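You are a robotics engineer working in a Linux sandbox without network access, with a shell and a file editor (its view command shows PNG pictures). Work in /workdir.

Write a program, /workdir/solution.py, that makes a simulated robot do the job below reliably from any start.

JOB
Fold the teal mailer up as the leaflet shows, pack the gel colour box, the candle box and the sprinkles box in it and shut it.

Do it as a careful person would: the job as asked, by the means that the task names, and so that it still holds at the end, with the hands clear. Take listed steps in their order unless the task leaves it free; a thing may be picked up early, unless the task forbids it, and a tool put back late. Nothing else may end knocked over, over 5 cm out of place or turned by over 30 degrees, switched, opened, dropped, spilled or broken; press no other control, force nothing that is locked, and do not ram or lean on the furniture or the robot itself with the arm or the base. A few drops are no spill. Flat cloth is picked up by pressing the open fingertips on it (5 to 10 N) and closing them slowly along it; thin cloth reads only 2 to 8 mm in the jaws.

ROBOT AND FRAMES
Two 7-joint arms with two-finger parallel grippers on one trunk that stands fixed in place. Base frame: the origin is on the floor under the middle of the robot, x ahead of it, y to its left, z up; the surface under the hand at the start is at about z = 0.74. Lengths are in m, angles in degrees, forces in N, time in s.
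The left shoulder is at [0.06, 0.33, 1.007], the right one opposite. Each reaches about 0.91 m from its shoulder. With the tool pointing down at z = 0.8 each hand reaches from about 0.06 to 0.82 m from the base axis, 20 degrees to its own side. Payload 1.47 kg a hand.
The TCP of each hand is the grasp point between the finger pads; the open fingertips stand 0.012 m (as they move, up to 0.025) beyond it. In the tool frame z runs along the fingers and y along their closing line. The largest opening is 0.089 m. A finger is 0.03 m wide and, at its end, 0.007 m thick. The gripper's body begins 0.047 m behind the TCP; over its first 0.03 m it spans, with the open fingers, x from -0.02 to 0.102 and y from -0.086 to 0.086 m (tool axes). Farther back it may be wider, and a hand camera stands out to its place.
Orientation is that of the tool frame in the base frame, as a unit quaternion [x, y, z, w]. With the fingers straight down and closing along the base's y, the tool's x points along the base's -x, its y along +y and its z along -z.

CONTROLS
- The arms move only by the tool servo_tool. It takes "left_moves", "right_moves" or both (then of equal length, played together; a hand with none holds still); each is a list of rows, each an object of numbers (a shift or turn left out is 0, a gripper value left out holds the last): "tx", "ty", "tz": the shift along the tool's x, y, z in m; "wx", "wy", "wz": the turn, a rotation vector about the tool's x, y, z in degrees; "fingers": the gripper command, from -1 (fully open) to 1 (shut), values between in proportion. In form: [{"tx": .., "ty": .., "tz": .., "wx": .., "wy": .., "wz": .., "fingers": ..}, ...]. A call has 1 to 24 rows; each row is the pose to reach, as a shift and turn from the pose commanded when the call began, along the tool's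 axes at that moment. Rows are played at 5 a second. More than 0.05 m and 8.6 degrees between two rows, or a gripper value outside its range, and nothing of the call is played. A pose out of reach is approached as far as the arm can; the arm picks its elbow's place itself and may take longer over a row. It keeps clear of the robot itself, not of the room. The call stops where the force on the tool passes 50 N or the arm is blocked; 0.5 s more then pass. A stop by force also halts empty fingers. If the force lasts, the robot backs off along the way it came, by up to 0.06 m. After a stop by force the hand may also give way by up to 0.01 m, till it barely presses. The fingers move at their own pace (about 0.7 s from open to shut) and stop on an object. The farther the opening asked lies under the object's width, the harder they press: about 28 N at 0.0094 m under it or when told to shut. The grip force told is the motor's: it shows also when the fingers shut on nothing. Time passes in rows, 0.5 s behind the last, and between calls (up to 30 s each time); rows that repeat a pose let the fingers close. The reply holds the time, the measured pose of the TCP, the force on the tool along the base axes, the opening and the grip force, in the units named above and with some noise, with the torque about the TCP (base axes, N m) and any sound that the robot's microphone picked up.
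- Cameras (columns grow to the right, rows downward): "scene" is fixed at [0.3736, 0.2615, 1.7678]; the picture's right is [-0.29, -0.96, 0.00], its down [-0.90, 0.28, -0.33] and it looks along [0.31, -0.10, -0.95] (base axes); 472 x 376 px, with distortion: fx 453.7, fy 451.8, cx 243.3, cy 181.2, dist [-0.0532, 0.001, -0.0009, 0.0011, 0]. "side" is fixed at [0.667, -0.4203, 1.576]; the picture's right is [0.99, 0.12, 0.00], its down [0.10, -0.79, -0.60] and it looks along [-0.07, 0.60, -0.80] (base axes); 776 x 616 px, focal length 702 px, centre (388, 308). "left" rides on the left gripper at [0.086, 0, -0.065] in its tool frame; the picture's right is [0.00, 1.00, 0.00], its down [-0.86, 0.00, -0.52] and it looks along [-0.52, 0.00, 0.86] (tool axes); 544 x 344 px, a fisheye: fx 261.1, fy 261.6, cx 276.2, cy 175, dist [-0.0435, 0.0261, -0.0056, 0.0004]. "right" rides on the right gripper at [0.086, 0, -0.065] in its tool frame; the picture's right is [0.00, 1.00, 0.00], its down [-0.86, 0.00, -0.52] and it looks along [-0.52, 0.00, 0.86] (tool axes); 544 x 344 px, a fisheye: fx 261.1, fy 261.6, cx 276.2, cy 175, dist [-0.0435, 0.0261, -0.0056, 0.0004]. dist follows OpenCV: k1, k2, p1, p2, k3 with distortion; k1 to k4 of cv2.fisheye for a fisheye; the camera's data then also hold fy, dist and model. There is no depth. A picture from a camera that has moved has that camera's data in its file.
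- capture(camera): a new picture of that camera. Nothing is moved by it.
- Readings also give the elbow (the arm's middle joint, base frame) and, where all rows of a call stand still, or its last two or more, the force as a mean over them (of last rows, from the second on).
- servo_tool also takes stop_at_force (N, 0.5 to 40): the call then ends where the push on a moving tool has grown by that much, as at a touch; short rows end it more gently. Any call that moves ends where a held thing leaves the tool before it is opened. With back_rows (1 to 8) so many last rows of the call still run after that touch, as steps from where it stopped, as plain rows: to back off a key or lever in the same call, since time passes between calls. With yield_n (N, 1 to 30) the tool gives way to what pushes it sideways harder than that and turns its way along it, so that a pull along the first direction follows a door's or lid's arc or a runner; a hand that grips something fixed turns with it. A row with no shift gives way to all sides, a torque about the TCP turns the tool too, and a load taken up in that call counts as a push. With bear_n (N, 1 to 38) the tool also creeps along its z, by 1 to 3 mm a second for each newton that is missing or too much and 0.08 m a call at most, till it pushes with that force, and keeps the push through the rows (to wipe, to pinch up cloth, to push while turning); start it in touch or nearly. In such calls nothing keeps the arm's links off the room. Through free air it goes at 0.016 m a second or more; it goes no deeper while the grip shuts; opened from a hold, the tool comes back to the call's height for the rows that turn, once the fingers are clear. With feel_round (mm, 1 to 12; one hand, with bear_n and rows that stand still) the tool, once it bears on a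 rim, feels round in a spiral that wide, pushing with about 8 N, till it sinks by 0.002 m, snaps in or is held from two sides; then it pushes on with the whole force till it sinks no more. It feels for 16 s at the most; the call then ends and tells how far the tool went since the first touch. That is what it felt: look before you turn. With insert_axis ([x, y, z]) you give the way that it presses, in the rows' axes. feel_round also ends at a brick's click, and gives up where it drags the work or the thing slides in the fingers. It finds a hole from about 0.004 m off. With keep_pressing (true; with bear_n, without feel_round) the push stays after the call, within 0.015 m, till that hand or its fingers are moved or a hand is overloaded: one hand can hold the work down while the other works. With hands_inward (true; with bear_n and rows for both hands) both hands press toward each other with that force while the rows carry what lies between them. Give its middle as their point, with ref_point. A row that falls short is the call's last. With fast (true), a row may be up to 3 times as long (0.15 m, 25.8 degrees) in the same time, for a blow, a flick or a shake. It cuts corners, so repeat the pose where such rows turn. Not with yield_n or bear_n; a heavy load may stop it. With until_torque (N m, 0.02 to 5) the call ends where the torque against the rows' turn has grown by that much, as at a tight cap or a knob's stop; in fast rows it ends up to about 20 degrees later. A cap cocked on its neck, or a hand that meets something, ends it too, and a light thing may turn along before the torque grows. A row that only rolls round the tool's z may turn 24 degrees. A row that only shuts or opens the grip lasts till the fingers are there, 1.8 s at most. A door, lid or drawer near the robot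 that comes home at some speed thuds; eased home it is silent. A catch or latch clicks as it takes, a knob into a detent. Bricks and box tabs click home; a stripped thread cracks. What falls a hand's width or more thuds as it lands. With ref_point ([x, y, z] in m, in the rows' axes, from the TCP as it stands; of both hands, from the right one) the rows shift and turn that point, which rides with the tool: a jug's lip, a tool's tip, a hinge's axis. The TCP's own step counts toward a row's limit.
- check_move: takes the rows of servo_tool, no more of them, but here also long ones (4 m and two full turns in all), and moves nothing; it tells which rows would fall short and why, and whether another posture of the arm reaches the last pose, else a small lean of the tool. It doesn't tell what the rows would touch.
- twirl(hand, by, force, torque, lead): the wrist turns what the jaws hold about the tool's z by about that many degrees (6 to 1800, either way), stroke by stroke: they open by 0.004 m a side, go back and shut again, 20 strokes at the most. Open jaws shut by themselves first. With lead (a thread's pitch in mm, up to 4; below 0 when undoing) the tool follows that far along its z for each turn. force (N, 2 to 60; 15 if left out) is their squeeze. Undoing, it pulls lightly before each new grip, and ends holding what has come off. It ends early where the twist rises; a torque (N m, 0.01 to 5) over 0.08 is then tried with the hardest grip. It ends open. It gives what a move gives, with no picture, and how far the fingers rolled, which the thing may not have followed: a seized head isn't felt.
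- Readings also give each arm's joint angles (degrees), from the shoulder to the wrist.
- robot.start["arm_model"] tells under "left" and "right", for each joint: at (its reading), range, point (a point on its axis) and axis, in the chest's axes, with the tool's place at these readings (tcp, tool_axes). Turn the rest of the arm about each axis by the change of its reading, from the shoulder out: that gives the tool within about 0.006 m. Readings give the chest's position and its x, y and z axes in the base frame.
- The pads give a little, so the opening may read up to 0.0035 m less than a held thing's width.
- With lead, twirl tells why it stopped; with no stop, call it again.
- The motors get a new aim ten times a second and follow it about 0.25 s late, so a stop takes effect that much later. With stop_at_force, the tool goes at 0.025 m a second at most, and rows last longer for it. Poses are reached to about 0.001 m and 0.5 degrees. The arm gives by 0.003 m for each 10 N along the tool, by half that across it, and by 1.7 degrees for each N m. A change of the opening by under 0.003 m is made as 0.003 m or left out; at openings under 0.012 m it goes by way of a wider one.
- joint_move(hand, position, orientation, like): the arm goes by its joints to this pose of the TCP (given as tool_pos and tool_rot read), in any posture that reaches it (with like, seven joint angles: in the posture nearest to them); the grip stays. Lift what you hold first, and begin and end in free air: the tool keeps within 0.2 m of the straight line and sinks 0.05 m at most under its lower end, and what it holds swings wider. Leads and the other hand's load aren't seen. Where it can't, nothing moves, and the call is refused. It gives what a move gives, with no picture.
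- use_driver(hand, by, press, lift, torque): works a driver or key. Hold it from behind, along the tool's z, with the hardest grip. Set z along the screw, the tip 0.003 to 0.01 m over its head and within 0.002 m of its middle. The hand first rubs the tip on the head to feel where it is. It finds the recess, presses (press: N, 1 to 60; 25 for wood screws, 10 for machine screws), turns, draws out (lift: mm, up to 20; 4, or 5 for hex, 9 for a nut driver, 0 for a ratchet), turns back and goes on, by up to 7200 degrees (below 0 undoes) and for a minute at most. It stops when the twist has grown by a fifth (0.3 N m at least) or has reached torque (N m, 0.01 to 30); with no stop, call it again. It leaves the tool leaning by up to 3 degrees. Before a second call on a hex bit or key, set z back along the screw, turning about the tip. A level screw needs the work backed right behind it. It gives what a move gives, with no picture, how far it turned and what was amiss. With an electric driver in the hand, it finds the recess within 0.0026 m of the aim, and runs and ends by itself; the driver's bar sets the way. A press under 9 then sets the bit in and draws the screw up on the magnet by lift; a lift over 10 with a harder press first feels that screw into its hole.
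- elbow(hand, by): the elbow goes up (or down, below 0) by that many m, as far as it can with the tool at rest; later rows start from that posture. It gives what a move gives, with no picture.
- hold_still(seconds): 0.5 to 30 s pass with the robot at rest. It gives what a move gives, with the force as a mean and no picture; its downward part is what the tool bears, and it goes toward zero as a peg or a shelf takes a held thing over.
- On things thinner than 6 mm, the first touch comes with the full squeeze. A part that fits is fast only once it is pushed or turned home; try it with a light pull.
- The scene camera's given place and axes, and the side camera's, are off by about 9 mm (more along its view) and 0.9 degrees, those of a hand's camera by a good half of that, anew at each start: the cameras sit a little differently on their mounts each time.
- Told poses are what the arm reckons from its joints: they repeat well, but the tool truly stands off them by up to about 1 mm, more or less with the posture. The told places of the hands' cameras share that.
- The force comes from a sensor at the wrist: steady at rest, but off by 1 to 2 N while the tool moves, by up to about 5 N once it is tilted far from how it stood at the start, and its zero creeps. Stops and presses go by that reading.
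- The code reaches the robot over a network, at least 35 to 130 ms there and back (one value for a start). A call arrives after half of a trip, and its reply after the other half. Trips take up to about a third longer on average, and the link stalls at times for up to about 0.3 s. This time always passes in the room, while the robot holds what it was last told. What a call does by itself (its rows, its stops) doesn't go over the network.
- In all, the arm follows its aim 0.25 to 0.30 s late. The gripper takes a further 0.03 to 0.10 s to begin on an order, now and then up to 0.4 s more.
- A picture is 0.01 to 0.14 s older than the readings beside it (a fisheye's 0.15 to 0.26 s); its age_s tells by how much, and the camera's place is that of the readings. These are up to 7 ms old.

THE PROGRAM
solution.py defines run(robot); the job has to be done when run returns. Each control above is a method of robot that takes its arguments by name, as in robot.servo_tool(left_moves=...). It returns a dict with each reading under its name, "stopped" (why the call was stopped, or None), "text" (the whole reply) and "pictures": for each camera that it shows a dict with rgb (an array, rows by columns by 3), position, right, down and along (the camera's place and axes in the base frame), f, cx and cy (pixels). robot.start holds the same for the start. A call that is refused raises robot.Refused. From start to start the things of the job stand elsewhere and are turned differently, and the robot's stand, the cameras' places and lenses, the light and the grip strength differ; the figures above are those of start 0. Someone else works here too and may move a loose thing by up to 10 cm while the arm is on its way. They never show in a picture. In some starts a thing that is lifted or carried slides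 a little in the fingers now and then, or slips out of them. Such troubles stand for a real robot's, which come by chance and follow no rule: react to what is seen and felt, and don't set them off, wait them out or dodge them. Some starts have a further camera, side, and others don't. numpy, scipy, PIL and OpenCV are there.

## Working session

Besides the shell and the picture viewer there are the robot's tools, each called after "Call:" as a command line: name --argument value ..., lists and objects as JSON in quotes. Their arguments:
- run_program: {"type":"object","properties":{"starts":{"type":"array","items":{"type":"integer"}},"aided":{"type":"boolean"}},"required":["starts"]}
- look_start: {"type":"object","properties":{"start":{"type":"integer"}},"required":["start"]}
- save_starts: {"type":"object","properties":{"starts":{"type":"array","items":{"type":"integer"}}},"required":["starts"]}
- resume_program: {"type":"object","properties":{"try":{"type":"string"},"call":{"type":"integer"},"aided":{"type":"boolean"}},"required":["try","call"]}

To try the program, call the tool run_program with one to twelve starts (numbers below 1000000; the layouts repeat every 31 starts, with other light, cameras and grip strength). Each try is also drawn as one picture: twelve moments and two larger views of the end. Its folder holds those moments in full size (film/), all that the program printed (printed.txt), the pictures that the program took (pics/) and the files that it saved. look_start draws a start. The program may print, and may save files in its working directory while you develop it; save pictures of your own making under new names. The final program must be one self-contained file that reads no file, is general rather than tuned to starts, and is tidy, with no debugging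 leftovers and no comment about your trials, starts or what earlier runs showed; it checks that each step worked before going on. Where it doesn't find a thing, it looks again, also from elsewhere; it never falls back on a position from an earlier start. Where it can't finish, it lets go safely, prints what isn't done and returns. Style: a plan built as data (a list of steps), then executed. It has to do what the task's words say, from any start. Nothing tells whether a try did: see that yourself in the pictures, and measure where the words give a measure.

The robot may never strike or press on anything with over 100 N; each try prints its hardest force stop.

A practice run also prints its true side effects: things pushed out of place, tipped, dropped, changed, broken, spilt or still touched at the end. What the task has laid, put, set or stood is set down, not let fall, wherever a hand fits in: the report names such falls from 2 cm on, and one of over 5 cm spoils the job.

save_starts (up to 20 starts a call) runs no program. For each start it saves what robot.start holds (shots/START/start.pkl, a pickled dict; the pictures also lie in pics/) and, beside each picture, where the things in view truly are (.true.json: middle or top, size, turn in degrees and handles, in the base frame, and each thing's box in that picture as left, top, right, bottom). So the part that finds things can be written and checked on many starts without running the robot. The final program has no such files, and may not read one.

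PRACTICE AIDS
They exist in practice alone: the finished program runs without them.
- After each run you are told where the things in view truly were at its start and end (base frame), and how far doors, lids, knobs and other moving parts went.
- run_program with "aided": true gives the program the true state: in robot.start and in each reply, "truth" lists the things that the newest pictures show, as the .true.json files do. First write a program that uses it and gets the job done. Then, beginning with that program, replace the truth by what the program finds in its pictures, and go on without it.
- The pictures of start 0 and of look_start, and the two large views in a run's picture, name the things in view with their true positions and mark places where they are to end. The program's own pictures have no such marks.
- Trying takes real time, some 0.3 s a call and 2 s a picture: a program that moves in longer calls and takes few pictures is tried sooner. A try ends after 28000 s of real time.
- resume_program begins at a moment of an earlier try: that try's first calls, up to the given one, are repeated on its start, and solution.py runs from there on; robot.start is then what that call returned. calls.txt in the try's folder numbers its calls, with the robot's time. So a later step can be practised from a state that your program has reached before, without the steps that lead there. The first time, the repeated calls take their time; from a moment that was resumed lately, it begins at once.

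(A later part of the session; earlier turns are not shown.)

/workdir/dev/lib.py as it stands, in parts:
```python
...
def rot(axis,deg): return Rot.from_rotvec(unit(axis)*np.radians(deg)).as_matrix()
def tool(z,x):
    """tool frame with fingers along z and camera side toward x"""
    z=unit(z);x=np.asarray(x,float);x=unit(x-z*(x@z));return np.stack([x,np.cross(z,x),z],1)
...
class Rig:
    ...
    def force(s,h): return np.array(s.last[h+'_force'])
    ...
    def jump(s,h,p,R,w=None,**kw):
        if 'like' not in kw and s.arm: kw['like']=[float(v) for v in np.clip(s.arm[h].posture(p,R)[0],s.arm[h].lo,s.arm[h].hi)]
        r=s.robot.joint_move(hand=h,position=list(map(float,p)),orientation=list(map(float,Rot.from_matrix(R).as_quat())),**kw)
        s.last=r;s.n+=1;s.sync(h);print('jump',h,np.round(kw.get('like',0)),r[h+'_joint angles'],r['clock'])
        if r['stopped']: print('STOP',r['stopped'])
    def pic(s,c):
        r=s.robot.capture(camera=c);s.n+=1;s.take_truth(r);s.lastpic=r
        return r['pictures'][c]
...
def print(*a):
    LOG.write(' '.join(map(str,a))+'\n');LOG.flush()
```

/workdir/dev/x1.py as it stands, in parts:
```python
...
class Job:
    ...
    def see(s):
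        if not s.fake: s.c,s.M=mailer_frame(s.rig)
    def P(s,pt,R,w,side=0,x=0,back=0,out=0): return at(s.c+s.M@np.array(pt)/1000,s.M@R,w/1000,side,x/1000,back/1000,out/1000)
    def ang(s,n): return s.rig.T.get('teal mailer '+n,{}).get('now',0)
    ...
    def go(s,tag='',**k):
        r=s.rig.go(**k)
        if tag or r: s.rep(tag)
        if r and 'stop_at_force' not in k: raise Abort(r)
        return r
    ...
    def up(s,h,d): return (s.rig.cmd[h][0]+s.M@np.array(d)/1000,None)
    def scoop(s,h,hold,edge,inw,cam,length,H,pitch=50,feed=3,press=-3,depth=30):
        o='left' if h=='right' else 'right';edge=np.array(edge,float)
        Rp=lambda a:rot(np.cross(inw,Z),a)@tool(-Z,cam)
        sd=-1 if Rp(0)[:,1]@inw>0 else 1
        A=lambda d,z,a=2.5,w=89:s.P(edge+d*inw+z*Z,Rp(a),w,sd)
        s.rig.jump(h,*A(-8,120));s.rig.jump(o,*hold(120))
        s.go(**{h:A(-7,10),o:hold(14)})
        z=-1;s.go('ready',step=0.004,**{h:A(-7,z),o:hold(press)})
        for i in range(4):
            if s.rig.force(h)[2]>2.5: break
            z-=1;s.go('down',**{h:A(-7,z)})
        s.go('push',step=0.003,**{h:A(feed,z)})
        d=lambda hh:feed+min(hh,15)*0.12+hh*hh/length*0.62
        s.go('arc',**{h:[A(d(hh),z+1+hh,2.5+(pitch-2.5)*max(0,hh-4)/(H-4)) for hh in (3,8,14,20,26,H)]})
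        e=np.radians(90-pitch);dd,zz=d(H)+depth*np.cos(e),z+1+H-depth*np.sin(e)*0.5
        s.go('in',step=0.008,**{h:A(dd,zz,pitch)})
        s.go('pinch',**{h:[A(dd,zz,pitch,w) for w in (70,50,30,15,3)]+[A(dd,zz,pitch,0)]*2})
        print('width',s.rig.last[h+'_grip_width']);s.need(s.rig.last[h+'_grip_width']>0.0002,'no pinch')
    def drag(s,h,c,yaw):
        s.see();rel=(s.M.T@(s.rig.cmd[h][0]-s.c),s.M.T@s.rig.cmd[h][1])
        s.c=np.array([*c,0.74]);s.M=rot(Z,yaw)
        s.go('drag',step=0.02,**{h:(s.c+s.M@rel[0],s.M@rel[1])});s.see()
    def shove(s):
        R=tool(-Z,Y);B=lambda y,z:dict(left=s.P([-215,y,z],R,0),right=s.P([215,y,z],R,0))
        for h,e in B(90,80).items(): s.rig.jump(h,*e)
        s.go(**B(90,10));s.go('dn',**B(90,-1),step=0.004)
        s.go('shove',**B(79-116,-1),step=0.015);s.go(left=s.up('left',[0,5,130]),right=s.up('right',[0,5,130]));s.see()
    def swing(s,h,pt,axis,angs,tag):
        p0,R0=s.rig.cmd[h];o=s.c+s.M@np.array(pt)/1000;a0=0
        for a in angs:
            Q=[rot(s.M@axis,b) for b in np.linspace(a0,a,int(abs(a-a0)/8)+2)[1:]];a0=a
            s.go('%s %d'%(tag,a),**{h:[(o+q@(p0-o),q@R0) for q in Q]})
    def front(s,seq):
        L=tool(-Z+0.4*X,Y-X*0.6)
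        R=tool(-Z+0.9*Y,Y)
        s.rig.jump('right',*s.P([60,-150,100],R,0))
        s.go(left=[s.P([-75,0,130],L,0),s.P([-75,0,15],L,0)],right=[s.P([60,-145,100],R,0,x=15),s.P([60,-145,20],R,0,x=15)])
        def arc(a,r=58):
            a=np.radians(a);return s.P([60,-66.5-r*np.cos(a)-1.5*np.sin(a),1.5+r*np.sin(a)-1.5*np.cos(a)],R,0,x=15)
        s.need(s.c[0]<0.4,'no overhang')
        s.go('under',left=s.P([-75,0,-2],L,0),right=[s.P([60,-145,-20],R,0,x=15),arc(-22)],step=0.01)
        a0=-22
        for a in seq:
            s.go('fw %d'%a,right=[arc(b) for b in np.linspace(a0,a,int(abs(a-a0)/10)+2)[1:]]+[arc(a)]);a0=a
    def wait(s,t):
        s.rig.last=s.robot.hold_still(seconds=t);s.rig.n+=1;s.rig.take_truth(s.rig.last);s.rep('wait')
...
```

```bash
cd /workdir/dev; python3 - <<'E'
s=open('x1.py').read()
base=s[:s.index("    def scoop")]
base+=s[s.index("    def drag"):s.index("    def front")]+s[s.index("    def wait"):s.index("    def ear")]
base+='''    def F(s,h): return s.M.T@s.rig.force(h)-s.zero[h]
    zero={'left':np.zeros(3),'right':np.zeros(3)}
    def tare(s,h): s.zero[h]=s.M.T@s.rig.force(h)
    def hold(s,h,pt,R,force,lateral=np.zeros(3),jump=True):
        pt=np.array([*pt,3.]);x=15*np.sign(-R[2,0]) if abs(R[2,0])>0.02 else 0
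        if jump: s.rig.jump(h,*s.P(pt+100*Z,R,0,x=x))
        s.go(**{h:[s.P(pt+40*Z,R,0,x=x)]*2+[s.P(pt+8*Z,R,0,x=x)]});s.tare(h)
        s.go(step=0.005,**{h:s.P(pt-force*0.3*Z,R,0,x=x)});s.trim(h,force,lateral)
    def trim(s,h,force,lateral=np.zeros(3)):
        for i in range(3):
            e=s.F(h)+lateral-force*Z
            if abs(e[2])<2 and np.hypot(*e[:2])<1.5: break
            s.go('trim',**{h:s.up(h,e*[0.2,0.2,0.4])})
    def pry(s,h,edge,inw,cam,path,N,jump=True,pitch=2.5):
        edge=np.array(edge,float);R=rot(np.cross(inw,Z),pitch)@tool(-Z,cam);sd=-1 if R[:,1]@inw>0 else 1
        A=lambda d,z,w=89:s.P(edge+d*inw+z*Z,R,w,sd)
        if jump: s.rig.jump(h,*A(-8,100))
        else: s.go(**{h:A(-8,60)})
        s.go(**{h:A(-5,8)});s.tare(h)
        z=-0.5;s.go(step=0.004,**{h:A(-5,z)})
        for i in range(5):
            if s.F(h)[2]>1.3: break
            z-=0.7;s.go(**{h:A(-5,z)})
        d=1.5
        for i in range(6):
            s.go('push %.1f %.1f'%(d,z),step=0.003,**{h:A(d,z)});f=-s.F(h)@inw
            if f>N-1: break
            d+=np.clip((N-f)*0.4,0.7,2)
        for part in path: s.go('arc',**{h:[A(d+a,z+0.7+b) for a,b in part]})
        return A
'''
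open('base.py','w').write(base)
open('x2.py','w').write('''
def circ(r,angs,extra=0): return [(r*(1-np.cos(np.radians(a)))+extra*a/45,r*np.sin(np.radians(a))) for a in angs]
def run(robot):
    j=s=Job(robot);f=round(robot.start['pictures']['scene']['f']);rig=j.rig
    try:
        if f==342:
            j.shove();R=tool(-Z+0.9*Y,Y)
            rig.jump('right',*s.P([50,-150,100],R,0))
            j.hold('left',(-60,25),tool(-Z+0.4*X,-X),20)
            def arc(a,r=58):
                a=np.radians(a);return s.P([50,-66.5-r*np.cos(a)-1.5*np.sin(a),1.5+r*np.sin(a)-1.5*np.cos(a)],R,0,x=15 if a<2.4 else -15)
            s.go('under',right=[s.P([50,-145,20],R,0,x=15),s.P([50,-145,-20],R,0,x=15),arc(-22)],step=0.02);a0=-22
            for a in (60,120,50,140,60,140,140,60,160,70,174,70):
                if a==a0: j.wait(8);continue
                j.see();s.go('fw %d'%a,right=[arc(b) for b in np.linspace(a0,a,int(abs(a-a0)/12)+2)[1:]]);a0=a
            j.wait(8)
        if f==367:
            j.hold('right',(60,0),tool(-Z,Y+X),10)
            A=j.pry('left',[-250,0,0],X,Y,[[(0.4,3),(1.2,8),(2.5,14),(4.7,22),(8,31),(12,41),(17,50)],[(24,58),(32,64),(42,68)],[(52,69),(62,69)]],4.5)
            j.go('off',left=[A(55,80),A(-8,80)]);j.see();j.go('low',left=A(-8,5))
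            j.go('sweep',left=[A(10,8),A(22,20),A(36,30),A(52,36),A(68,38)])
            j.go('pinch',left=[A(68,38,w) for w in (70,50,30,15,3,0,0,0)],right=j.up('right',[0,0,80]));print(rig.last['left_grip_width'])
            j.drag('left',(0.45,0.13),-90);j.go(right=j.up('right',[100,0,80]))
            j.swing('left',[0,-134,0],X,(12,),'tilt');rig.pic('side');print({n[12:]:t['centre'] for n,t in rig.T.items() if 'mailer' in n})
        if f==416:
            j.hold('left',(-50,-35),tool(-Z+0.4*X,-X),16,-4*Y)
            for i,N in enumerate((7,10,13,10)):
                j.pry('right',[70,-134.3,0],Y,X,[circ(68,(2,5,9,14,20,27,35))],N,jump=i==0)
                if j.ang('front wall')>10: break
                j.see();j.trim('left',16,-4*Y)
        if f==350:
            j.hold('right',(40,40),tool(-Z,Y+X),14)
            for i,N in enumerate((4,6,6)):
                j.pry('left',[-156,215,0],X,Y,[[(0.3,3),(0.8,8),(1.5,14)],[(2.5,22),(4,32),(6,42)]],N,jump=i==0)
                if j.ang('back wall')>3: break
                j.see()
        if f==484:
            for i,(Fz,pz) in enumerate(((10,-3),(20,-7))):
                R0=tool(-Z,X);sd=1 if R0[:,1]@Y>0 else -1
                B=lambda a,w,z=pz:s.P([50,-50,3+z],rot(X,a)@R0,w,sd)
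                if i==0: rig.jump('right',*B(2,89,100))
                j.go(right=[B(2,89,60),B(2,89,8)]);j.go('dn',right=B(-2.2,89),step=0.004)
                j.go('close',right=[B(-2.2,w) for w in (85,82,82)]);print(rig.last['right_grip_width'],rig.last['right_grasp_force'])
                j.go('arc',right=[B(-a,w) for a,w in ((0,82),(-3,82),(-7,82),(-12,79),(-18,79),(-25,79))]);print(rig.last['right_grip_width'],rig.last['right_grasp_force'])
                if j.ang('front wall')>10: break
                j.see()
    except (Abort,robot.Refused) as e: print('abort',e)
    rig.pic('side')
''')
E
python3 - <<'E'
import numpy as np
from scipy.spatial.transform import Rotation as Rot
# sign check: outer finger is at -Y from inner finger; which rotation about X raises it?
print(Rot.from_rotvec([10,0,0],degrees=True).apply([0,-89,0]))
E
```

```text
[  0.         -87.64789002 -15.45468781]
```

```bash
cd /workdir/dev; sed -i 's/B(-2.2,/B(1.8,/g' x2.py; ./mk base.py x2.py; python3 fake.py 14 45 76 107 138
```

```text
14 time 67 calls 28Traceback (most recent call last):
  File "/workdir/dev/fake.py", line 47, in <module>
    f=Fake(int(st),G);G['run'](f);print(st,'time',round(f.t),'calls',f.n)
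                      ~~~~~~~~^^^
  File "/workdir/solution.py", line 241, in run
    j.swing('left',[0,-134,0],X,(12,),'tilt');rig.pic('side');print({n[12:]:t['centre'] for n,t in rig.T.items() if 'mailer' in n})
                                                                            ~^^^^^^^^^^
KeyError: 'centre'
```

```bash
cd /workdir/dev; sed -i "s/t\['centre'\] for n,t/t.get('centre') for n,t/" x2.py; ./mk base.py x2.py; python3 fake.py 45 76 107 138
```

```text
45 time 42 calls 32
76 time 90 calls 79
107 time 60 calls 55
138 time 18 calls 10
```

Call:
run_program --starts '[14,45,76,107,138]' --aided true

```text
start 14: the program ran to its end; ended at 56 s after 26 calls; force stops 1, the hardest at 50 N; side effects: prize box is still touched; prize box front is still touched; picture: runs/019_start14/film.png
truly, at the start (base frame, m): teal mailer middle [0.506, 0.13, 0.741], turned -87.0 degrees; gel colour box middle [0.45, -0.387, 0.757], turned 148.0 degrees; teal mailer inside top [0.51, 0.13, 0.743], turned -87.0 degrees; candle box middle [0.552, -0.234, 0.757], turned 149.0 degrees; sprinkles box middle [0.501, -0.31, 0.758], turned 142.0 degrees; black slate board middle [0.501, -0.31, 0.744], turned 146.0 degrees; teal mailer front wall middle [0.406, 0.124, 0.741], turned to 0.0 degrees (shut 90.0, open 0.0); teal mailer right front ear middle [0.415, -0.011, 0.741], turned to -0.0 degrees (shut 90.0, open 0.0); teal mailer right outer wall middle [0.515, -0.012, 0.741], turned to 0.0 degrees (shut 90.0, open 0.0); teal mailer back wall middle [0.607, 0.136, 0.741], turned to -0.0 degrees (shut 90.0, open 0.0); teal mailer left front ear middle [0.399, 0.259, 0.741], turned to -0.0 degrees (shut 90.0, open 0.0); teal mailer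 right wall top middle [0.517, -0.05, 0.741], turned to 0.0 degrees (shut 90.0, open 0.0); teal mailer left outer wall middle [0.498, 0.272, 0.741], turned to 0.0 degrees (shut 90.0, open 0.0); teal mailer right back ear middle [0.613, 0.001, 0.741], turned to 0.0 degrees (shut 90.0, open 0.0); teal mailer right inner wall middle [0.519, -0.086, 0.741], turned to 0.0 degrees (shut 90.0, open 0.0); teal mailer left wall top middle [0.495, 0.309, 0.741], turned to 0.0 degrees (shut 90.0, open 0.0)
truly, at the end (base frame, m): teal mailer middle [0.416, 0.124, 0.741], turned -76.0 degrees; gel colour box middle [0.45, -0.387, 0.757], turned 148.0 degrees; teal mailer inside top [0.42, 0.125, 0.743], turned -76.0 degrees; candle box middle [0.552, -0.234, 0.757], turned 149.0 degrees; sprinkles box middle [0.501, -0.31, 0.758], turned 142.0 degrees; teal mailer front wall middle [0.377, 0.114, 0.763], turned to 140.5 degrees (shut 90.0, open 0.0); teal mailer left outer wall middle [0.382, 0.262, 0.742], turned to 0.3 degrees (shut 90.0, open 0.0); teal mailer right front ear middle [0.405, -0.017, 0.768], turned to -14.6 degrees (shut 90.0, open 0.0); teal mailer left front ear middle [0.339, 0.242, 0.768], turned to -14.6 degrees (shut 90.0, open 0.0); teal mailer back wall middle [0.514, 0.148, 0.742], turned to 0.0 degrees (shut 90.0, open 0.0); teal mailer right outer wall middle [0.451, -0.014, 0.742], turned to 0.5 degrees (shut 90.0, open 0.0); teal mailer left back ear middle [0.48, 0.279, 0.742], turned to 1.1 degrees (shut 90.0, open 0.0); teal mailer left wall top middle [0.372, 0.298, 0.742], turned to -0.0 degrees (shut 90.0, open 0.0); teal mailer right wall top middle [0.46, -0.051, 0.742], turned to -0.3 degrees (shut 90.0, open 0.0); teal mailer left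 inner wall middle [0.363, 0.334, 0.742], turned to -0.0 degrees (shut 90.0, open 0.0); teal mailer right back ear middle [0.546, 0.017, 0.742], turned to 0.5 degrees (shut 90.0, open 0.0)
truly, parts that move: teal mailer front wall turns from 90 (shut) to 0 (open) degrees: 0 at the start, 0 to 146.9 on the way, 140.5 at the end; teal mailer right front ear turns from 90 (shut) to 0 (open) degrees: -0 at the start, -25 to -0 on the way, -14.6 at the end; teal mailer right outer wall turns from 90 (shut) to 0 (open) degrees: 0 at the start, 0 to 0.7 on the way, 0.5 at the end; teal mailer back wall turns from 90 (shut) to 0 (open) degrees: -0 at the start, -0 to 0.3 on the way, 0 at the end; teal mailer left front ear turns from 90 (shut) to 0 (open) degrees: -0 at the start, -25 to 0.1 on the way, -14.6 at the end; teal mailer right wall top turns from 90 (shut) to 0 (open) degrees: 0 at the start, -0.3 to 0 on the way, -0.3 at the end; teal mailer left outer wall turns from 90 (shut) to 0 (open) degrees: 0 at the start, 0 to 0.5 on the way, 0.3 at the end; teal mailer right back ear turns from 90 (shut) to 0 (open) degrees: 0 at the start, 0 to 0.5 on the way, 0.5 at the end

start 45: the program ran to its end; ended at 0 s after 2 calls; force stops 0; side effects: none; picture: runs/019_start45/film.png
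truly, at the start (base frame, m): teal mailer middle [0.506, 0.13, 0.741], turned -87.0 degrees; gel colour box middle [0.45, -0.386, 0.757], turned 148.0 degrees; teal mailer inside top [0.51, 0.13, 0.743], turned -87.0 degrees; candle box middle [0.552, -0.233, 0.757], turned 149.0 degrees; sprinkles box middle [0.501, -0.31, 0.758], turned 142.0 degrees; teal mailer right front ear middle [0.415, -0.011, 0.741], turned to -0.0 degrees (shut 90.0, open 0.0); teal mailer front wall middle [0.406, 0.124, 0.741], turned to 0.0 degrees (shut 90.0, open 0.0); black slate board middle [0.501, -0.31, 0.744], turned 146.0 degrees; teal mailer right outer wall middle [0.515, -0.012, 0.741], turned to 0.0 degrees (shut 90.0, open 0.0); teal mailer right inner wall middle [0.519, -0.086, 0.741], turned to 0.0 degrees (shut 90.0, open 0.0); teal mailer right wall top middle [0.517, -0.049, 0.741], turned to 0.0 degrees (shut 90.0, open 0.0); teal mailer left front ear middle [0.399, 0.259, 0.741], turned to -0.0 degrees (shut 90.0, open 0.0); teal mailer right back ear middle [0.613, 0.001, 0.741], turned to 0.0 degrees (shut 90.0, open 0.0); teal mailer back wall middle [0.607, 0.136, 0.741], turned to -0.0 degrees (shut 90.0, open 0.0); teal mailer left outer wall middle [0.498, 0.272, 0.741], turned to 0.0 degrees (shut 90.0, open 0.0); teal mailer left wall top middle [0.495, 0.31, 0.741], turned to 0.0 degrees (shut 90.0, open 0.0)
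truly, at the end (base frame, m): teal mailer middle [0.506, 0.13, 0.741], turned -87.0 degrees; gel colour box middle [0.45, -0.386, 0.757], turned 148.0 degrees; teal mailer inside top [0.51, 0.13, 0.743], turned -87.0 degrees; candle box middle [0.552, -0.233, 0.757], turned 149.0 degrees; sprinkles box middle [0.501, -0.31, 0.758], turned 142.0 degrees; teal mailer right front ear middle [0.415, -0.011, 0.741], turned to -0.0 degrees (shut 90.0, open 0.0); teal mailer front wall middle [0.406, 0.124, 0.741], turned to 0.0 degrees (shut 90.0, open 0.0); black slate board middle [0.501, -0.31, 0.744], turned 146.0 degrees; teal mailer right outer wall middle [0.515, -0.012, 0.741], turned to 0.0 degrees (shut 90.0, open 0.0); teal mailer right inner wall middle [0.519, -0.086, 0.741], turned to 0.0 degrees (shut 90.0, open 0.0); teal mailer right wall top middle [0.517, -0.049, 0.741], turned to 0.0 degrees (shut 90.0, open 0.0); teal mailer left front ear middle [0.399, 0.259, 0.741], turned to -0.0 degrees (shut 90.0, open 0.0); teal mailer right back ear middle [0.613, 0.001, 0.741], turned to 0.0 degrees (shut 90.0, open 0.0); teal mailer back wall middle [0.607, 0.136, 0.741], turned to -0.0 degrees (shut 90.0, open 0.0); teal mailer left outer wall middle [0.498, 0.272, 0.741], turned to 0.0 degrees (shut 90.0, open 0.0); teal mailer left wall top middle [0.495, 0.31, 0.741], turned to 0.0 degrees (shut 90.0, open 0.0)
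truly, parts that move: teal mailer right front ear turns from 90 (shut) to 0 (open) degrees: -0 at the start, -0 to -0 on the way, -0 at the end; teal mailer front wall turns from 90 (shut) to 0 (open) degrees: 0 at the start, 0 to 0 on the way, 0 at the end; teal mailer right outer wall turns from 90 (shut) to 0 (open) degrees: 0 at the start, 0 to 0 on the way, 0 at the end; teal mailer right inner wall turns from 90 (shut) to 0 (open) degrees: 0 at the start, 0 to 0 on the way, 0 at the end; teal mailer right wall top turns from 90 (shut) to 0 (open) degrees: 0 at the start, 0 to 0 on the way, 0 at the end; teal mailer left front ear turns from 90 (shut) to 0 (open) degrees: -0 at the start, -0 to -0 on the way, -0 at the end; teal mailer right back ear turns from 90 (shut) to 0 (open) degrees: 0 at the start, 0 to 0 on the way, 0 at the end; teal mailer back wall turns from 90 (shut) to 0 (open) degrees: -0 at the start, -0 to -0 on the way, -0 at the end

start 76: the program ran to its end; ended at 58 s after 49 calls; force stops 0; side effects: prize box is still touched; picture: runs/019_start76/film.png
truly, at the start (base frame, m): teal mailer middle [0.506, 0.13, 0.741], turned -87.0 degrees; gel colour box middle [0.45, -0.386, 0.757], turned 148.0 degrees; teal mailer inside top [0.51, 0.13, 0.743], turned -87.0 degrees; candle box middle [0.552, -0.233, 0.757], turned 149.0 degrees; sprinkles box middle [0.501, -0.31, 0.758], turned 142.0 degrees; teal mailer front wall middle [0.406, 0.124, 0.741], turned to 0.0 degrees (shut 90.0, open 0.0); teal mailer right front ear middle [0.415, -0.011, 0.741], turned to -0.0 degrees (shut 90.0, open 0.0); teal mailer right outer wall middle [0.515, -0.012, 0.741], turned to 0.0 degrees (shut 90.0, open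 0.0); teal mailer back wall middle [0.607, 0.136, 0.741], turned to -0.0 degrees (shut 90.0, open 0.0); teal mailer right wall top middle [0.517, -0.049, 0.741], turned to 0.0 degrees (shut 90.0, open 0.0); teal mailer left front ear middle [0.399, 0.259, 0.741], turned to -0.0 degrees (shut 90.0, open 0.0); teal mailer left outer wall middle [0.498, 0.272, 0.741], turned to 0.0 degrees (shut 90.0, open 0.0); teal mailer right back ear middle [0.613, 0.001, 0.741], turned to 0.0 degrees (shut 90.0, open 0.0); teal mailer right inner wall middle [0.519, -0.086, 0.741], turned to 0.0 degrees (shut 90.0, open 0.0); teal mailer left wall top middle [0.495, 0.31, 0.741], turned to 0.0 degrees (shut 90.0, open 0.0); teal mailer left back ear middle [0.597, 0.271, 0.741], turned to 0.0 degrees (shut 90.0, open 0.0)
truly, at the end (base frame, m): teal mailer middle [0.515, 0.135, 0.741], turned -82.0 degrees; gel colour box middle [0.45, -0.386, 0.757], turned 148.0 degrees; teal mailer inside top [0.519, 0.136, 0.743], turned -82.0 degrees; candle box middle [0.552, -0.233, 0.757], turned 149.0 degrees; sprinkles box middle [0.501, -0.31, 0.758], turned 142.0 degrees; teal mailer front wall middle [0.416, 0.121, 0.741], turned to 0.0 degrees (shut 90.0, open 0.0); teal mailer right front ear middle [0.436, -0.013, 0.742], turned to 0.0 degrees (shut 90.0, open 0.0); teal mailer left outer wall middle [0.494, 0.276, 0.742], turned to 0.0 degrees (shut 90.0, open 0.0); teal mailer left front ear middle [0.397, 0.254, 0.742], turned to 0.0 degrees (shut 90.0, open 0.0); teal mailer right outer wall middle [0.536, -0.005, 0.742], turned to 0.0 degrees (shut 90.0, open 0.0); teal mailer left wall top middle [0.489, 0.313, 0.742], turned to -0.0 degrees (shut 90.0, open 0.0); teal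 mailer right wall top middle [0.541, -0.042, 0.742], turned to -0.0 degrees (shut 90.0, open 0.0); teal mailer back wall middle [0.614, 0.15, 0.742], turned to -0.0 degrees (shut 90.0, open 0.0); teal mailer left back ear middle [0.593, 0.284, 0.742], turned to 0.0 degrees (shut 90.0, open 0.0); teal mailer right inner wall middle [0.547, -0.079, 0.742], turned to -0.0 degrees (shut 90.0, open 0.0); teal mailer left inner wall middle [0.483, 0.35, 0.742], turned to -0.0 degrees (shut 90.0, open 0.0)
truly, parts that move: teal mailer front wall turns from 90 (shut) to 0 (open) degrees: 0 at the start, 0 to 0.1 on the way, 0 at the end; teal mailer right front ear turns from 90 (shut) to 0 (open) degrees: -0 at the start, -0 to -0 on the way, 0 at the end; teal mailer right outer wall turns from 90 (shut) to 0 (open) degrees: 0 at the start, 0 to 0 on the way, 0 at the end; teal mailer back wall turns from 90 (shut) to 0 (open) degrees: -0 at the start, -0 to -0 on the way, -0 at the end; teal mailer right wall top turns from 90 (shut) to 0 (open) degrees: 0 at the start, 0 to 0 on the way, -0 at the end; teal mailer left front ear turns from 90 (shut) to 0 (open) degrees: -0 at the start, -0 to -0 on the way, 0 at the end; teal mailer left outer wall turns from 90 (shut) to 0 (open) degrees: 0 at the start, 0 to 0 on the way, 0 at the end; teal mailer right back ear turns from 90 (shut) to 0 (open) degrees: 0 at the start, 0 to 0 on the way, -0 at the end

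start 107: the program ran to its end; ended at 44 s after 35 calls; force stops 0; side effects: prize box is still touched; picture: runs/019_start107/film.png
truly, at the start (base frame, m): teal mailer middle [0.506, 0.13, 0.741], turned -87.0 degrees; gel colour box middle [0.45, -0.387, 0.757], turned 148.0 degrees; teal mailer inside top [0.51, 0.13, 0.743], turned -87.0 degrees; candle box middle [0.552, -0.234, 0.757], turned 149.0 degrees; sprinkles box middle [0.501, -0.31, 0.758], turned 142.0 degrees; black slate board middle [0.501, -0.31, 0.744], turned 146.0 degrees; teal mailer front wall middle [0.406, 0.124, 0.741], turned to 0.0 degrees (shut 90.0, open 0.0); teal mailer right front ear middle [0.415, -0.011, 0.741], turned to -0.0 degrees (shut 90.0, open 0.0); teal mailer right outer wall middle [0.515, -0.012, 0.741], turned to 0.0 degrees (shut 90.0, open 0.0); teal mailer right wall top middle [0.517, -0.05, 0.741], turned to 0.0 degrees (shut 90.0, open 0.0); teal mailer left front ear middle [0.399, 0.259, 0.741], turned to -0.0 degrees (shut 90.0, open 0.0); teal mailer right inner wall middle [0.519, -0.086, 0.741], turned to 0.0 degrees (shut 90.0, open 0.0); teal mailer left outer wall middle [0.498, 0.272, 0.741], turned to 0.0 degrees (shut 90.0, open 0.0); teal mailer back wall middle [0.607, 0.136, 0.741], turned to -0.0 degrees (shut 90.0, open 0.0); teal mailer right back ear middle [0.613, 0.001, 0.741], turned to 0.0 degrees (shut 90.0, open 0.0); teal mailer left wall top middle [0.495, 0.309, 0.741], turned to 0.0 degrees (shut 90.0, open 0.0)
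truly, at the end (base frame, m): teal mailer middle [0.508, 0.13, 0.741], turned -88.0 degrees; gel colour box middle [0.45, -0.387, 0.757], turned 148.0 degrees; teal mailer inside top [0.512, 0.13, 0.743], turned -88.0 degrees; candle box middle [0.552, -0.234, 0.757], turned 149.0 degrees; sprinkles box middle [0.501, -0.31, 0.758], turned 142.0 degrees; teal mailer left lid wing middle [0.703, 0.261, 0.742], turned to 0.0 degrees (shut 90.0, open 0.0); teal mailer back wall middle [0.608, 0.134, 0.741], turned to 0.0 degrees (shut 90.0, open 0.0); teal mailer right outer wall middle [0.514, -0.013, 0.742], turned to 0.0 degrees (shut 90.0, open 0.0); teal mailer lid middle [0.707, 0.138, 0.742], turned to 0.1 degrees (shut 90.0, open 0.0); teal mailer right back ear middle [0.613, -0.001, 0.742], turned to 0.0 degrees (shut 90.0, open 0.0); teal mailer left back ear middle [0.601, 0.269, 0.742], turned to 0.0 degrees (shut 90.0, open 0.0); teal mailer tuck flap middle [0.802, 0.142, 0.742], turned to 0.0 degrees (shut 90.0, open 0.0); teal mailer front wall middle [0.407, 0.126, 0.742], turned to 0.0 degrees (shut 90.0, open 0.0); teal mailer right wall top middle [0.515, -0.05, 0.742], turned to -0.0 degrees (shut 90.0, open 0.0); teal mailer right front ear middle [0.414, -0.009, 0.742], turned to 0.0 degrees (shut 90.0, open 0.0); teal mailer right lid wing middle [0.713, 0.016, 0.742], turned to 0.0 degrees (shut 90.0, open 0.0)
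truly, parts that move: teal mailer front wall turns from 90 (shut) to 0 (open) degrees: 0 at the start, 0 to 0 on the way, 0 at the end; teal mailer right front ear turns from 90 (shut) to 0 (open) degrees: -0 at the start, -0 to -0 on the way, 0 at the end; teal mailer right outer wall turns from 90 (shut) to 0 (open) degrees: 0 at the start, 0 to 0 on the way, 0 at the end; teal mailer right wall top turns from 90 (shut) to 0 (open) degrees: 0 at the start, 0 to 0 on the way, -0 at the end; teal mailer left front ear turns from 90 (shut) to 0 (open) degrees: -0 at the start, -0 to -0 on the way, -0 at the end; teal mailer right inner wall turns from 90 (shut) to 0 (open) degrees: 0 at the start, 0 to 0 on the way, -0 at the end; teal mailer left outer wall turns from 90 (shut) to 0 (open) degrees: 0 at the start, 0 to 0 on the way, 0 at the end; teal mailer back wall turns from 90 (shut) to 0 (open) degrees: -0 at the start, -0 to 1 on the way, 0 at the end

start 138: the program ran to its end; ended at 0 s after 2 calls; force stops 0; side effects: none; picture: runs/019_start138/film.png
truly, at the start (base frame, m): teal mailer middle [0.506, 0.13, 0.741], turned -87.0 degrees; gel colour box middle [0.45, -0.386, 0.757], turned 148.0 degrees; teal mailer inside top [0.51, 0.13, 0.743], turned -87.0 degrees; candle box middle [0.552, -0.233, 0.757], turned 149.0 degrees; sprinkles box middle [0.501, -0.31, 0.758], turned 142.0 degrees; teal mailer front wall middle [0.406, 0.124, 0.741], turned to 0.0 degrees (shut 90.0, open 0.0); teal mailer left front ear middle [0.399, 0.259, 0.741], turned to -0.0 degrees (shut 90.0, open 0.0); teal mailer left outer wall middle [0.498, 0.272, 0.741], turned to 0.0 degrees (shut 90.0, open 0.0); teal mailer right front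 ear middle [0.415, -0.011, 0.741], turned to -0.0 degrees (shut 90.0, open 0.0); teal mailer back wall middle [0.607, 0.136, 0.741], turned to -0.0 degrees (shut 90.0, open 0.0); teal mailer right outer wall middle [0.515, -0.012, 0.741], turned to 0.0 degrees (shut 90.0, open 0.0); teal mailer left wall top middle [0.495, 0.31, 0.741], turned to 0.0 degrees (shut 90.0, open 0.0); teal mailer right wall top middle [0.517, -0.049, 0.741], turned to 0.0 degrees (shut 90.0, open 0.0); teal mailer left back ear middle [0.597, 0.271, 0.741], turned to 0.0 degrees (shut 90.0, open 0.0); teal mailer left inner wall middle [0.493, 0.346, 0.741], turned to 0.0 degrees (shut 90.0, open 0.0); teal mailer right back ear middle [0.613, 0.001, 0.741], turned to 0.0 degrees (shut 90.0, open 0.0)
truly, at the end (base frame, m): teal mailer middle [0.506, 0.13, 0.741], turned -87.0 degrees; gel colour box middle [0.45, -0.386, 0.757], turned 148.0 degrees; teal mailer inside top [0.51, 0.13, 0.743], turned -87.0 degrees; candle box middle [0.552, -0.233, 0.757], turned 149.0 degrees; sprinkles box middle [0.501, -0.31, 0.758], turned 142.0 degrees; teal mailer front wall middle [0.406, 0.124, 0.741], turned to 0.0 degrees (shut 90.0, open 0.0); teal mailer left front ear middle [0.399, 0.259, 0.741], turned to -0.0 degrees (shut 90.0, open 0.0); teal mailer left outer wall middle [0.498, 0.272, 0.741], turned to 0.0 degrees (shut 90.0, open 0.0); teal mailer right front ear middle [0.415, -0.011, 0.741], turned to -0.0 degrees (shut 90.0, open 0.0); teal mailer back wall middle [0.607, 0.136, 0.741], turned to -0.0 degrees (shut 90.0, open 0.0); teal mailer right outer wall middle [0.515, -0.012, 0.741], turned to 0.0 degrees (shut 90.0, open 0.0); teal mailer left wall top middle [0.495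, 0.31, 0.741], turned to 0.0 degrees (shut 90.0, open 0.0); teal mailer right wall top middle [0.517, -0.049, 0.741], turned to 0.0 degrees (shut 90.0, open 0.0); teal mailer left back ear middle [0.597, 0.271, 0.741], turned to 0.0 degrees (shut 90.0, open 0.0); teal mailer left inner wall middle [0.493, 0.346, 0.741], turned to 0.0 degrees (shut 90.0, open 0.0); teal mailer right back ear middle [0.613, 0.001, 0.741], turned to 0.0 degrees (shut 90.0, open 0.0)
truly, parts that move: teal mailer front wall turns from 90 (shut) to 0 (open) degrees: 0 at the start, 0 to 0 on the way, 0 at the end; teal mailer left front ear turns from 90 (shut) to 0 (open) degrees: -0 at the start, -0 to -0 on the way, -0 at the end; teal mailer left outer wall turns from 90 (shut) to 0 (open) degrees: 0 at the start, 0 to 0 on the way, 0 at the end; teal mailer right front ear turns from 90 (shut) to 0 (open) degrees: -0 at the start, -0 to -0 on the way, -0 at the end; teal mailer back wall turns from 90 (shut) to 0 (open) degrees: -0 at the start, -0 to -0 on the way, -0 at the end; teal mailer right outer wall turns from 90 (shut) to 0 (open) degrees: 0 at the start, 0 to 0 on the way, 0 at the end; teal mailer left wall top turns from 90 (shut) to 0 (open) degrees: 0 at the start, 0 to 0 on the way, 0 at the end; teal mailer right wall top turns from 90 (shut) to 0 (open) degrees: 0 at the start, 0 to 0 on the way, 0 at the end
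```

```bash
cd /workdir/dev; for d in $(./last 5); do echo == $d; grep -v ^jump $d/log.txt | cut -c1-170; done
```

```text
== /workdir/runs/019_start14/
#4 t9 dn | m [506 130 741] -87.0 0 |  | FL [-0.  -0.8  2. ] FR [-0.4  0.4  0.8]
#5 t12 shove | m [392 125 742] -87.0 0 |  | FL [0.4 1.8 2.8] FR [-0.2  0.4  0.5]
#11 t22 trim | m [390 125 741] -87.0 0 |  | FL [-2.4 -6.7 21.2] FR [ 0.  -1.1  0.5]
#12 t23 trim | m [390 125 741] -87.0 0 |  | FL [-1.1 -3.6 17.3] FR [-0.3 -1.1  0.6]
#13 t24 trim | m [390 125 741] -87.0 0 |  | FL [-1.6 -2.8 18.6] FR [ 0.  -1.1  0.7]
#14 t26 under | m [390 125 741] -87.0 0 |  | FL [-1.4 -2.6 18.5] FR [-0.3 -1.   0.4]
#15 t28 fw 60 | m [392 124 742] -86.0 0 | fw=55 | FL [-0.8 -1.5 18. ] FR [ 1.7 -4.3 -2.8]
#16 t30 fw 120 | m [395 123 741] -85.0 0 | fw=115 | FL [ 0.7  1.5 15.7] FR [-0.6 -4.   3.2]
#17 t32 fw 50 | m [395 123 741] -85.0 0 | fw=57 | FL [ 0.7  1.3 15.8] FR [-0.3 -1.2  0.5]
#18 t34 fw 140 | m [399 122 741] -82.0 0 | fw=135 lfe=-2 rfe=-2 | FL [ 1.3  2.3 15.8] FR [-0.  -6.1  2.2]
#19 t36 fw 60 | m [399 122 741] -82.0 0 | fw=68 lfe=-1 rfe=-1 | FL [ 1.3  1.8 16.1] FR [-0.3 -1.2  0.7]
#20 t38 fw 140 | m [402 122 741] -81.0 0 | fw=136 lfe=-3 rfe=-3 | FL [ 1.   2.9 15.8] FR [-1.  -6.1  2.1]
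#21 t47 wait | m [403 122 741] -81.0 0 | fw=136 lfe=-4 rfe=-4 | FL [ 0.9  3.  15.7] FR [-1.  -5.   1.8]
#22 t49 fw 60 | m [403 122 741] -81.0 0 | fw=81 lfe=-1 rfe=-1 | FL [ 1.   2.8 15.8] FR [-0.7 -0.8  0.7]
#23 t51 fw 160 | m [409 122 741] -78.0 0 | fw=147 lfe=-25 rfe=-25 | FL [-2.   2.2 16.8] FR [ 3.7 -9.8 18.3]
#24 t53 fw 70 | m [410 122 741] -77.0 0 | fw=83 lfe=-11 rfe=-11 | FL [-1.3  2.3 16.4] FR [-0.4 -0.9  0.7]
STOP stopped in row 9 (left hand): the force on the tool passed its limit at 50 
#25 t56 fw 174 | m [416 124 741] -76.0 0 | fw=140 lbe=1 lfe=-14 rfe=-14 | FL [-2.5 -1.5  4.7] FR [ 0.2 -2.2  4.6]
abort stopped in row 9 (left hand): the force on the tool passed its limit at 50 N (the readings are from after the stop); the commanded pose is now the measured one
== /workdir/runs/019_start45/
abort it found no way there; nothing moved
== /workdir/runs/019_start76/
#4 t9 trim | m [506 130 741] -87.0 0 |  | FL [-0.3 -2.3 13.5] FR [-0.1  0.1 -0.1]
#5 t10 trim | m [506 130 741] -87.0 0 |  | FL [-0.2 -1.3 12.8] FR [-0.2  0.1 -0.1]
#6 t10 trim | m [506 130 741] -87.0 0 |  | FL [ 0.3 -0.5 13.9] FR [-0.2  0.1 -0.1]
#11 t21 push 1.5 -1.2 | m [506 130 741] -87.0 0 |  | FL [ 0.5 -0.2 13.5] FR [-0.3 -2.   3.1]
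#12 t22 push 3.5 -1.2 | m [506 130 741] -87.0 0 |  | FL [ 0.4 -0.  13.7] FR [-0.4 -4.   3.6]
#13 t22 push 4.6 -1.2 | m [506 130 741] -87.0 0 |  | FL [ 0.5 -0.  13.5] FR [-0.1 -5.7  4.4]
#14 t23 push 5.3 -1.2 | m [507 130 741] -86.0 0 |  | FL [ 0.5 -0.  13.4] FR [-0.1 -5.8  4.4]
#15 t24 push 6.0 -1.2 | m [507 131 741] -86.0 0 |  | FL [ 0.3  0.5 13.1] FR [ 1.9 -7.4  5.5]
#16 t26 arc | m [508 131 741] -86.0 0 |  | FL [ 0.1  1.1 12.8] FR [0. 0. 0.]
#17 t27 trim | m [508 131 741] -86.0 0 |  | FL [-0.2  2.4 14. ] FR [-0.  -0.1  0.1]
#18 t28 trim | m [508 131 741] -86.0 0 |  | FL [-0.2  2.3 13.8] FR [-0.  -0.1  0. ]
#19 t28 trim | m [508 131 741] -86.0 0 |  | FL [-0.1  3.2 15.2] FR [-0.  -0.1  0.1]
#24 t33 push 1.5 -1.2 | m [508 131 741] -86.0 0 |  | FL [ 0.1  3.3 15. ] FR [-0.6 -1.9  2.9]
#25 t34 push 3.5 -1.2 | m [508 131 741] -86.0 0 |  | FL [ 0.1  3.3 14.9] FR [-0.3 -3.8  3.3]
#26 t35 push 5.5 -1.2 | m [508 131 741] -86.0 0 |  | FL [ 0.1  3.4 14.9] FR [ 1.9 -7.1  5.2]
#27 t36 push 6.7 -1.2 | m [509 131 741] -85.0 0 |  | FL [ 0.1  3.8 14.5] FR [ 2.5 -9.7  6.3]
#28 t38 arc | m [510 132 741] -85.0 0 |  | FL [-0.2  3.9 14.9] FR [-0.1 -0.2 -0.2]
#33 t43 push 1.5 -1.2 | m [510 132 741] -85.0 0 |  | FL [ 0.2  3.2 15. ] FR [-0.  -2.3  3. ]
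#34 t44 push 3.5 -1.2 | m [510 132 741] -85.0 0 |  | FL [ 0.2  3.4 14.8] FR [ 0.1 -4.5  3.8]
#35 t44 push 5.5 -1.2 | m [510 132 741] -85.0 0 |  | FL [ 0.3  3.5 14.7] FR [ 2.3 -8.5  6.2]
#36 t45 push 7.3 -1.2 | m [511 133 741] -84.0 0 |  | FL [ 0.1  4.1 14.2] FR [ 2.5 -9.3  6.8]
#37 t46 push 8.8 -1.2 | m [511 133 741] -84.0 0 |  | FL [-0.2  4.4 14.1] FR [  2.9 -10.9   7.6]
#38 t47 push 9.6 -1.2 | m [511 133 741] -84.0 0 |  | FL [-0.2  4.7 13.9] FR [  3.  -11.2   7.8]
#39 t49 arc | m [513 134 741] -83.0 0 |  | FL [-0.6  4.8 14.4] FR [ 0.1 -0.   0.1]
#43 t53 push 1.5 -0.5 | m [513 134 741] -83.0 0 |  | FL [-0.4  4.8 14.4] FR [ 0.1 -1.9  2.7]
#44 t54 push 3.5 -0.5 | m [513 134 741] -83.0 0 |  | FL [-0.5  4.9 14.5] FR [ 0.9 -3.9  2.4]
#45 t54 push 5.5 -0.5 | m [513 134 741] -83.0 0 |  | FL [-0.3  5.  14.2] FR [ 1.2 -6.8  3.7]
#46 t55 push 6.7 -0.5 | m [513 135 741] -83.0 0 |  | FL [-0.4  5.3 13.9] FR [ 1.7 -8.5  4.8]
#47 t56 push 7.4 -0.5 | m [514 135 741] -82.0 0 |  | FL [-0.4  5.5 13.9] FR [ 1.9 -9.4  5.2]
#48 t58 arc | m [515 135 741] -82.0 0 |  | FL [-0.5  5.3 14.3] FR [-0.2 -0.1 -0.3]
== /workdir/runs/019_start107/
#4 t8 trim | m [507 130 741] -87.0 0 |  | FL [-0.1  0.1 -0.1] FR [ 2.3 -4.  10.5]
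#5 t8 trim | m [507 130 741] -87.0 0 |  | FL [ 0.   0.1 -0.1] FR [ 2.  -3.1 11.2]
#6 t9 trim | m [507 130 741] -87.0 0 |  | FL [-0.  -0.1 -0.1] FR [ 1.4 -2.  11.9]
#10 t17 push 1.5 -0.5 | m [507 130 741] -87.0 0 |  | FL [-3.   0.4  1.3] FR [ 1.3 -1.3 11.4]
#11 t18 push 2.2 -0.5 | m [507 130 741] -87.0 0 |  | FL [-3.2  0.6  0.8] FR [ 1.4 -1.5 11.8]
#12 t19 push 2.9 -0.5 | m [507 130 741] -87.0 0 |  | FL [-4.3  0.7  1.6] FR [ 1.5 -1.5 12. ]
#13 t20 arc | m [507 130 741] -87.0 0 |  | FL [-0.5  0.1  0. ] FR [ 1.6 -1.6 12. ]
#14 t22 arc | m [507 130 741] -87.0 0 |  | FL [-0.3  0.1 -0.1] FR [ 1.5 -1.4 11.8]
#18 t27 push 1.5 -0.5 | m [507 130 741] -87.0 0 |  | FL [-2.   0.7  2.1] FR [ 1.6 -1.3 11.7]
#19 t28 push 3.2 -0.5 | m [507 130 741] -87.0 0 |  | FL [-3.8  0.8  2.2] FR [ 1.4 -1.4 11.8]
#20 t28 push 4.2 -0.5 | m [507 130 741] -87.0 0 |  | FL [-4.6  0.6  1.2] FR [ 1.6 -1.3 11.9]
#21 t29 push 4.9 -0.5 | m [507 130 741] -87.0 0 |  | FL [-5.5  1.7  0.8] FR [ 1.8 -1.5 11.8]
#22 t30 arc | m [507 130 741] -87.0 0 | llw=10 | FL [-4.9  2.  -0.6] FR [ 1.9 -1.5 12. ]
#23 t32 arc | m [507 130 741] -87.0 0 |  | FL [-0.4  0.2 -0.1] FR [ 1.4 -1.2 11.8]
#28 t38 push 1.5 -1.2 | m [507 130 741] -87.0 0 |  | FL [-1.8  0.5  2.6] FR [ 2.2 -1.5 12.1]
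#29 t38 push 3.3 -1.2 | m [507 130 741] -87.0 0 |  | FL [-3.1  0.7  2.3] FR [ 2.4 -1.5 12.1]
#30 t39 push 4.6 -1.2 | m [507 130 741] -87.0 0 |  | FL [-3.7  0.7  2.3] FR [ 2.3 -1.6 12. ]
#31 t40 push 5.6 -1.2 | m [507 130 741] -87.0 0 |  | FL [-4.4 -0.2  2.8] FR [ 2.3 -1.4 12.1]
#32 t41 push 6.4 -1.2 | m [507 130 741] -87.0 0 |  | FL [-5.6  0.5  2.5] FR [ 2.3 -1.6 12.2]
#33 t42 arc | m [508 130 741] -87.0 0 | llw=10 | FL [-4.6  2.2 -0.7] FR [ 2.5 -1.5 12.2]
#34 t44 arc | m [508 130 741] -88.0 0 |  | FL [-0.2  0.2 -0.2] FR [ 2.2 -0.8 11.7]
== /workdir/runs/019_start138/
abort it found no way there; nothing moved
```

```bash
cd /workdir/dev; cat top.py; python3 top.py 1 8 12 19 0 9; python3 - <<'E'
import json,glob,numpy as np
for n in range(31):
    T={}
    for f in glob.glob(f'/workdir/shots/{n}/pics/*.true.json'):
        for t in json.load(open(f))['things']: T[t['name']]=t
    m=T['teal mailer'];b=T.get('black slate board',{})
    print(n,m['centre'][:2],int(m['yaw']),b.get('centre',[])[:2],b.get('yaw'),end=' | ' if n%2==0 else '\n')
E
```

```text
import pickle,sys,json
from geo import *
def top(p,res=0.004,z=0.741):
    Y,X=np.meshgrid(np.arange(0.95,-0.65,-res),np.arange(1.15,0.05,-res))
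    P=np.stack([X.ravel(),Y.ravel(),np.full(X.size,z)],1)
    uv=project(p,P).astype(np.float32)
    return cv2.remap(p['rgb'][:,:,::-1],uv[:,0].reshape(X.shape),uv[:,1].reshape(X.shape),cv2.INTER_LINEAR)
ims=[]
for s in map(int,sys.argv[1:]):
    d=pickle.load(open(f'/workdir/shots/{s}/start.pkl','rb'))
    res=0.005
    a=top(d['pictures']['scene'],res);b=top(d['pictures'].get('side',d['pictures']['scene']),res)
    sa=cv2.cvtColor(a,cv2.COLOR_BGR2HSV)[...,1];sb=cv2.cvtColor(b,cv2.COLOR_BGR2HSV)[...,1]
    im=np.where((sa>sb.astype(int)+25)[...,None]|(b.sum(2)==0)[...,None],a,b).copy()
    cv2.line(im,(0,int(0.85/res)),(400,int(0.85/res)),(255,0,0));cv2.line(im,(int(0.95/res),0),(int(0.95/res),400),(255,0,0))
    cv2.putText(im,str(s),(5,20),0,0.7,(0,0,255),2);ims.append(im)
ims+=[ims[0]*0]*(-len(ims)%4)
cv2.imwrite('/workdir/v/a.png',np.vstack([np.hstack(ims[i*4:i*4+4]) for i in range(len(ims)//4)]))
0 [0.576, 0.279] -99 [0.584, -0.077] -102.0 | 1 [0.585, 0.175] -6 [0.574, -0.15] 169.0
2 [0.521, 0.13] -68 [0.457, -0.316] -14.0 | 3 [0.445, 0.16] -67 [0.477, -0.272] -163.0
4 [0.445, 0.205] -101 [0.465, -0.204] -94.0 | 5 [0.456, 0.206] -71 [0.459, -0.162] 101.0
6 [0.469, 0.14] -74 [0.486, -0.212] 99.0 | 7 [0.449, 0.255] -73 [0.467, -0.126] -78.0
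8 [0.562, 0.147] -19 [0.513, -0.248] 84.0 | 9 [0.578, 0.257] -79 [0.512, -0.09] -89.0
10 [0.487, 0.076] -71 [0.516, -0.291] -90.0 | 11 [0.522, 0.248] -61 [0.471, -0.175] -177.0
12 [0.564, 0.179] -17 [0.563, -0.169] -70.0 | 13 [0.536, 0.194] -71 [0.57, -0.224] 127.0
14 [0.506, 0.13] -87 [0.501, -0.31] 146.0 | 15 [0.56, 0.254] -84 [0.6, -0.173] 83.0
16 [0.564, 0.217] -91 [0.547, -0.169] -67.0 | 17 [0.484, 0.205] -61 [0.453, -0.217] -127.0
18 [0.449, 0.196] -127 [] None | 19 [0.575, 0.068] 22 [0.507, -0.273] 77.0
20 [0.454, 0.237] -102 [0.453, -0.167] 171.0 | 21 [0.453, 0.101] -77 [0.468, -0.255] 83.0
22 [0.437, 0.149] -92 [0.456, -0.219] -90.0 | 23 [0.495, 0.11] -112 [0.512, -0.314] 73.0
24 [0.544, 0.224] -63 [0.552, -0.144] -107.0 | 25 [0.498, 0.151] -57 [0.446, -0.264] -98.0
26 [0.439, 0.175] -85 [] None | 27 [0.499, 0.152] -52 [0.484, -0.185] -121.0
28 [0.472, 0.163] -61 [0.497, -0.274] -138.0 | 29 [0.455, 0.22] -80 [0.48, -0.214] -94.0
30 [0.512, 0.165] -93 [0.562, -0.213] -57.0 | 
```

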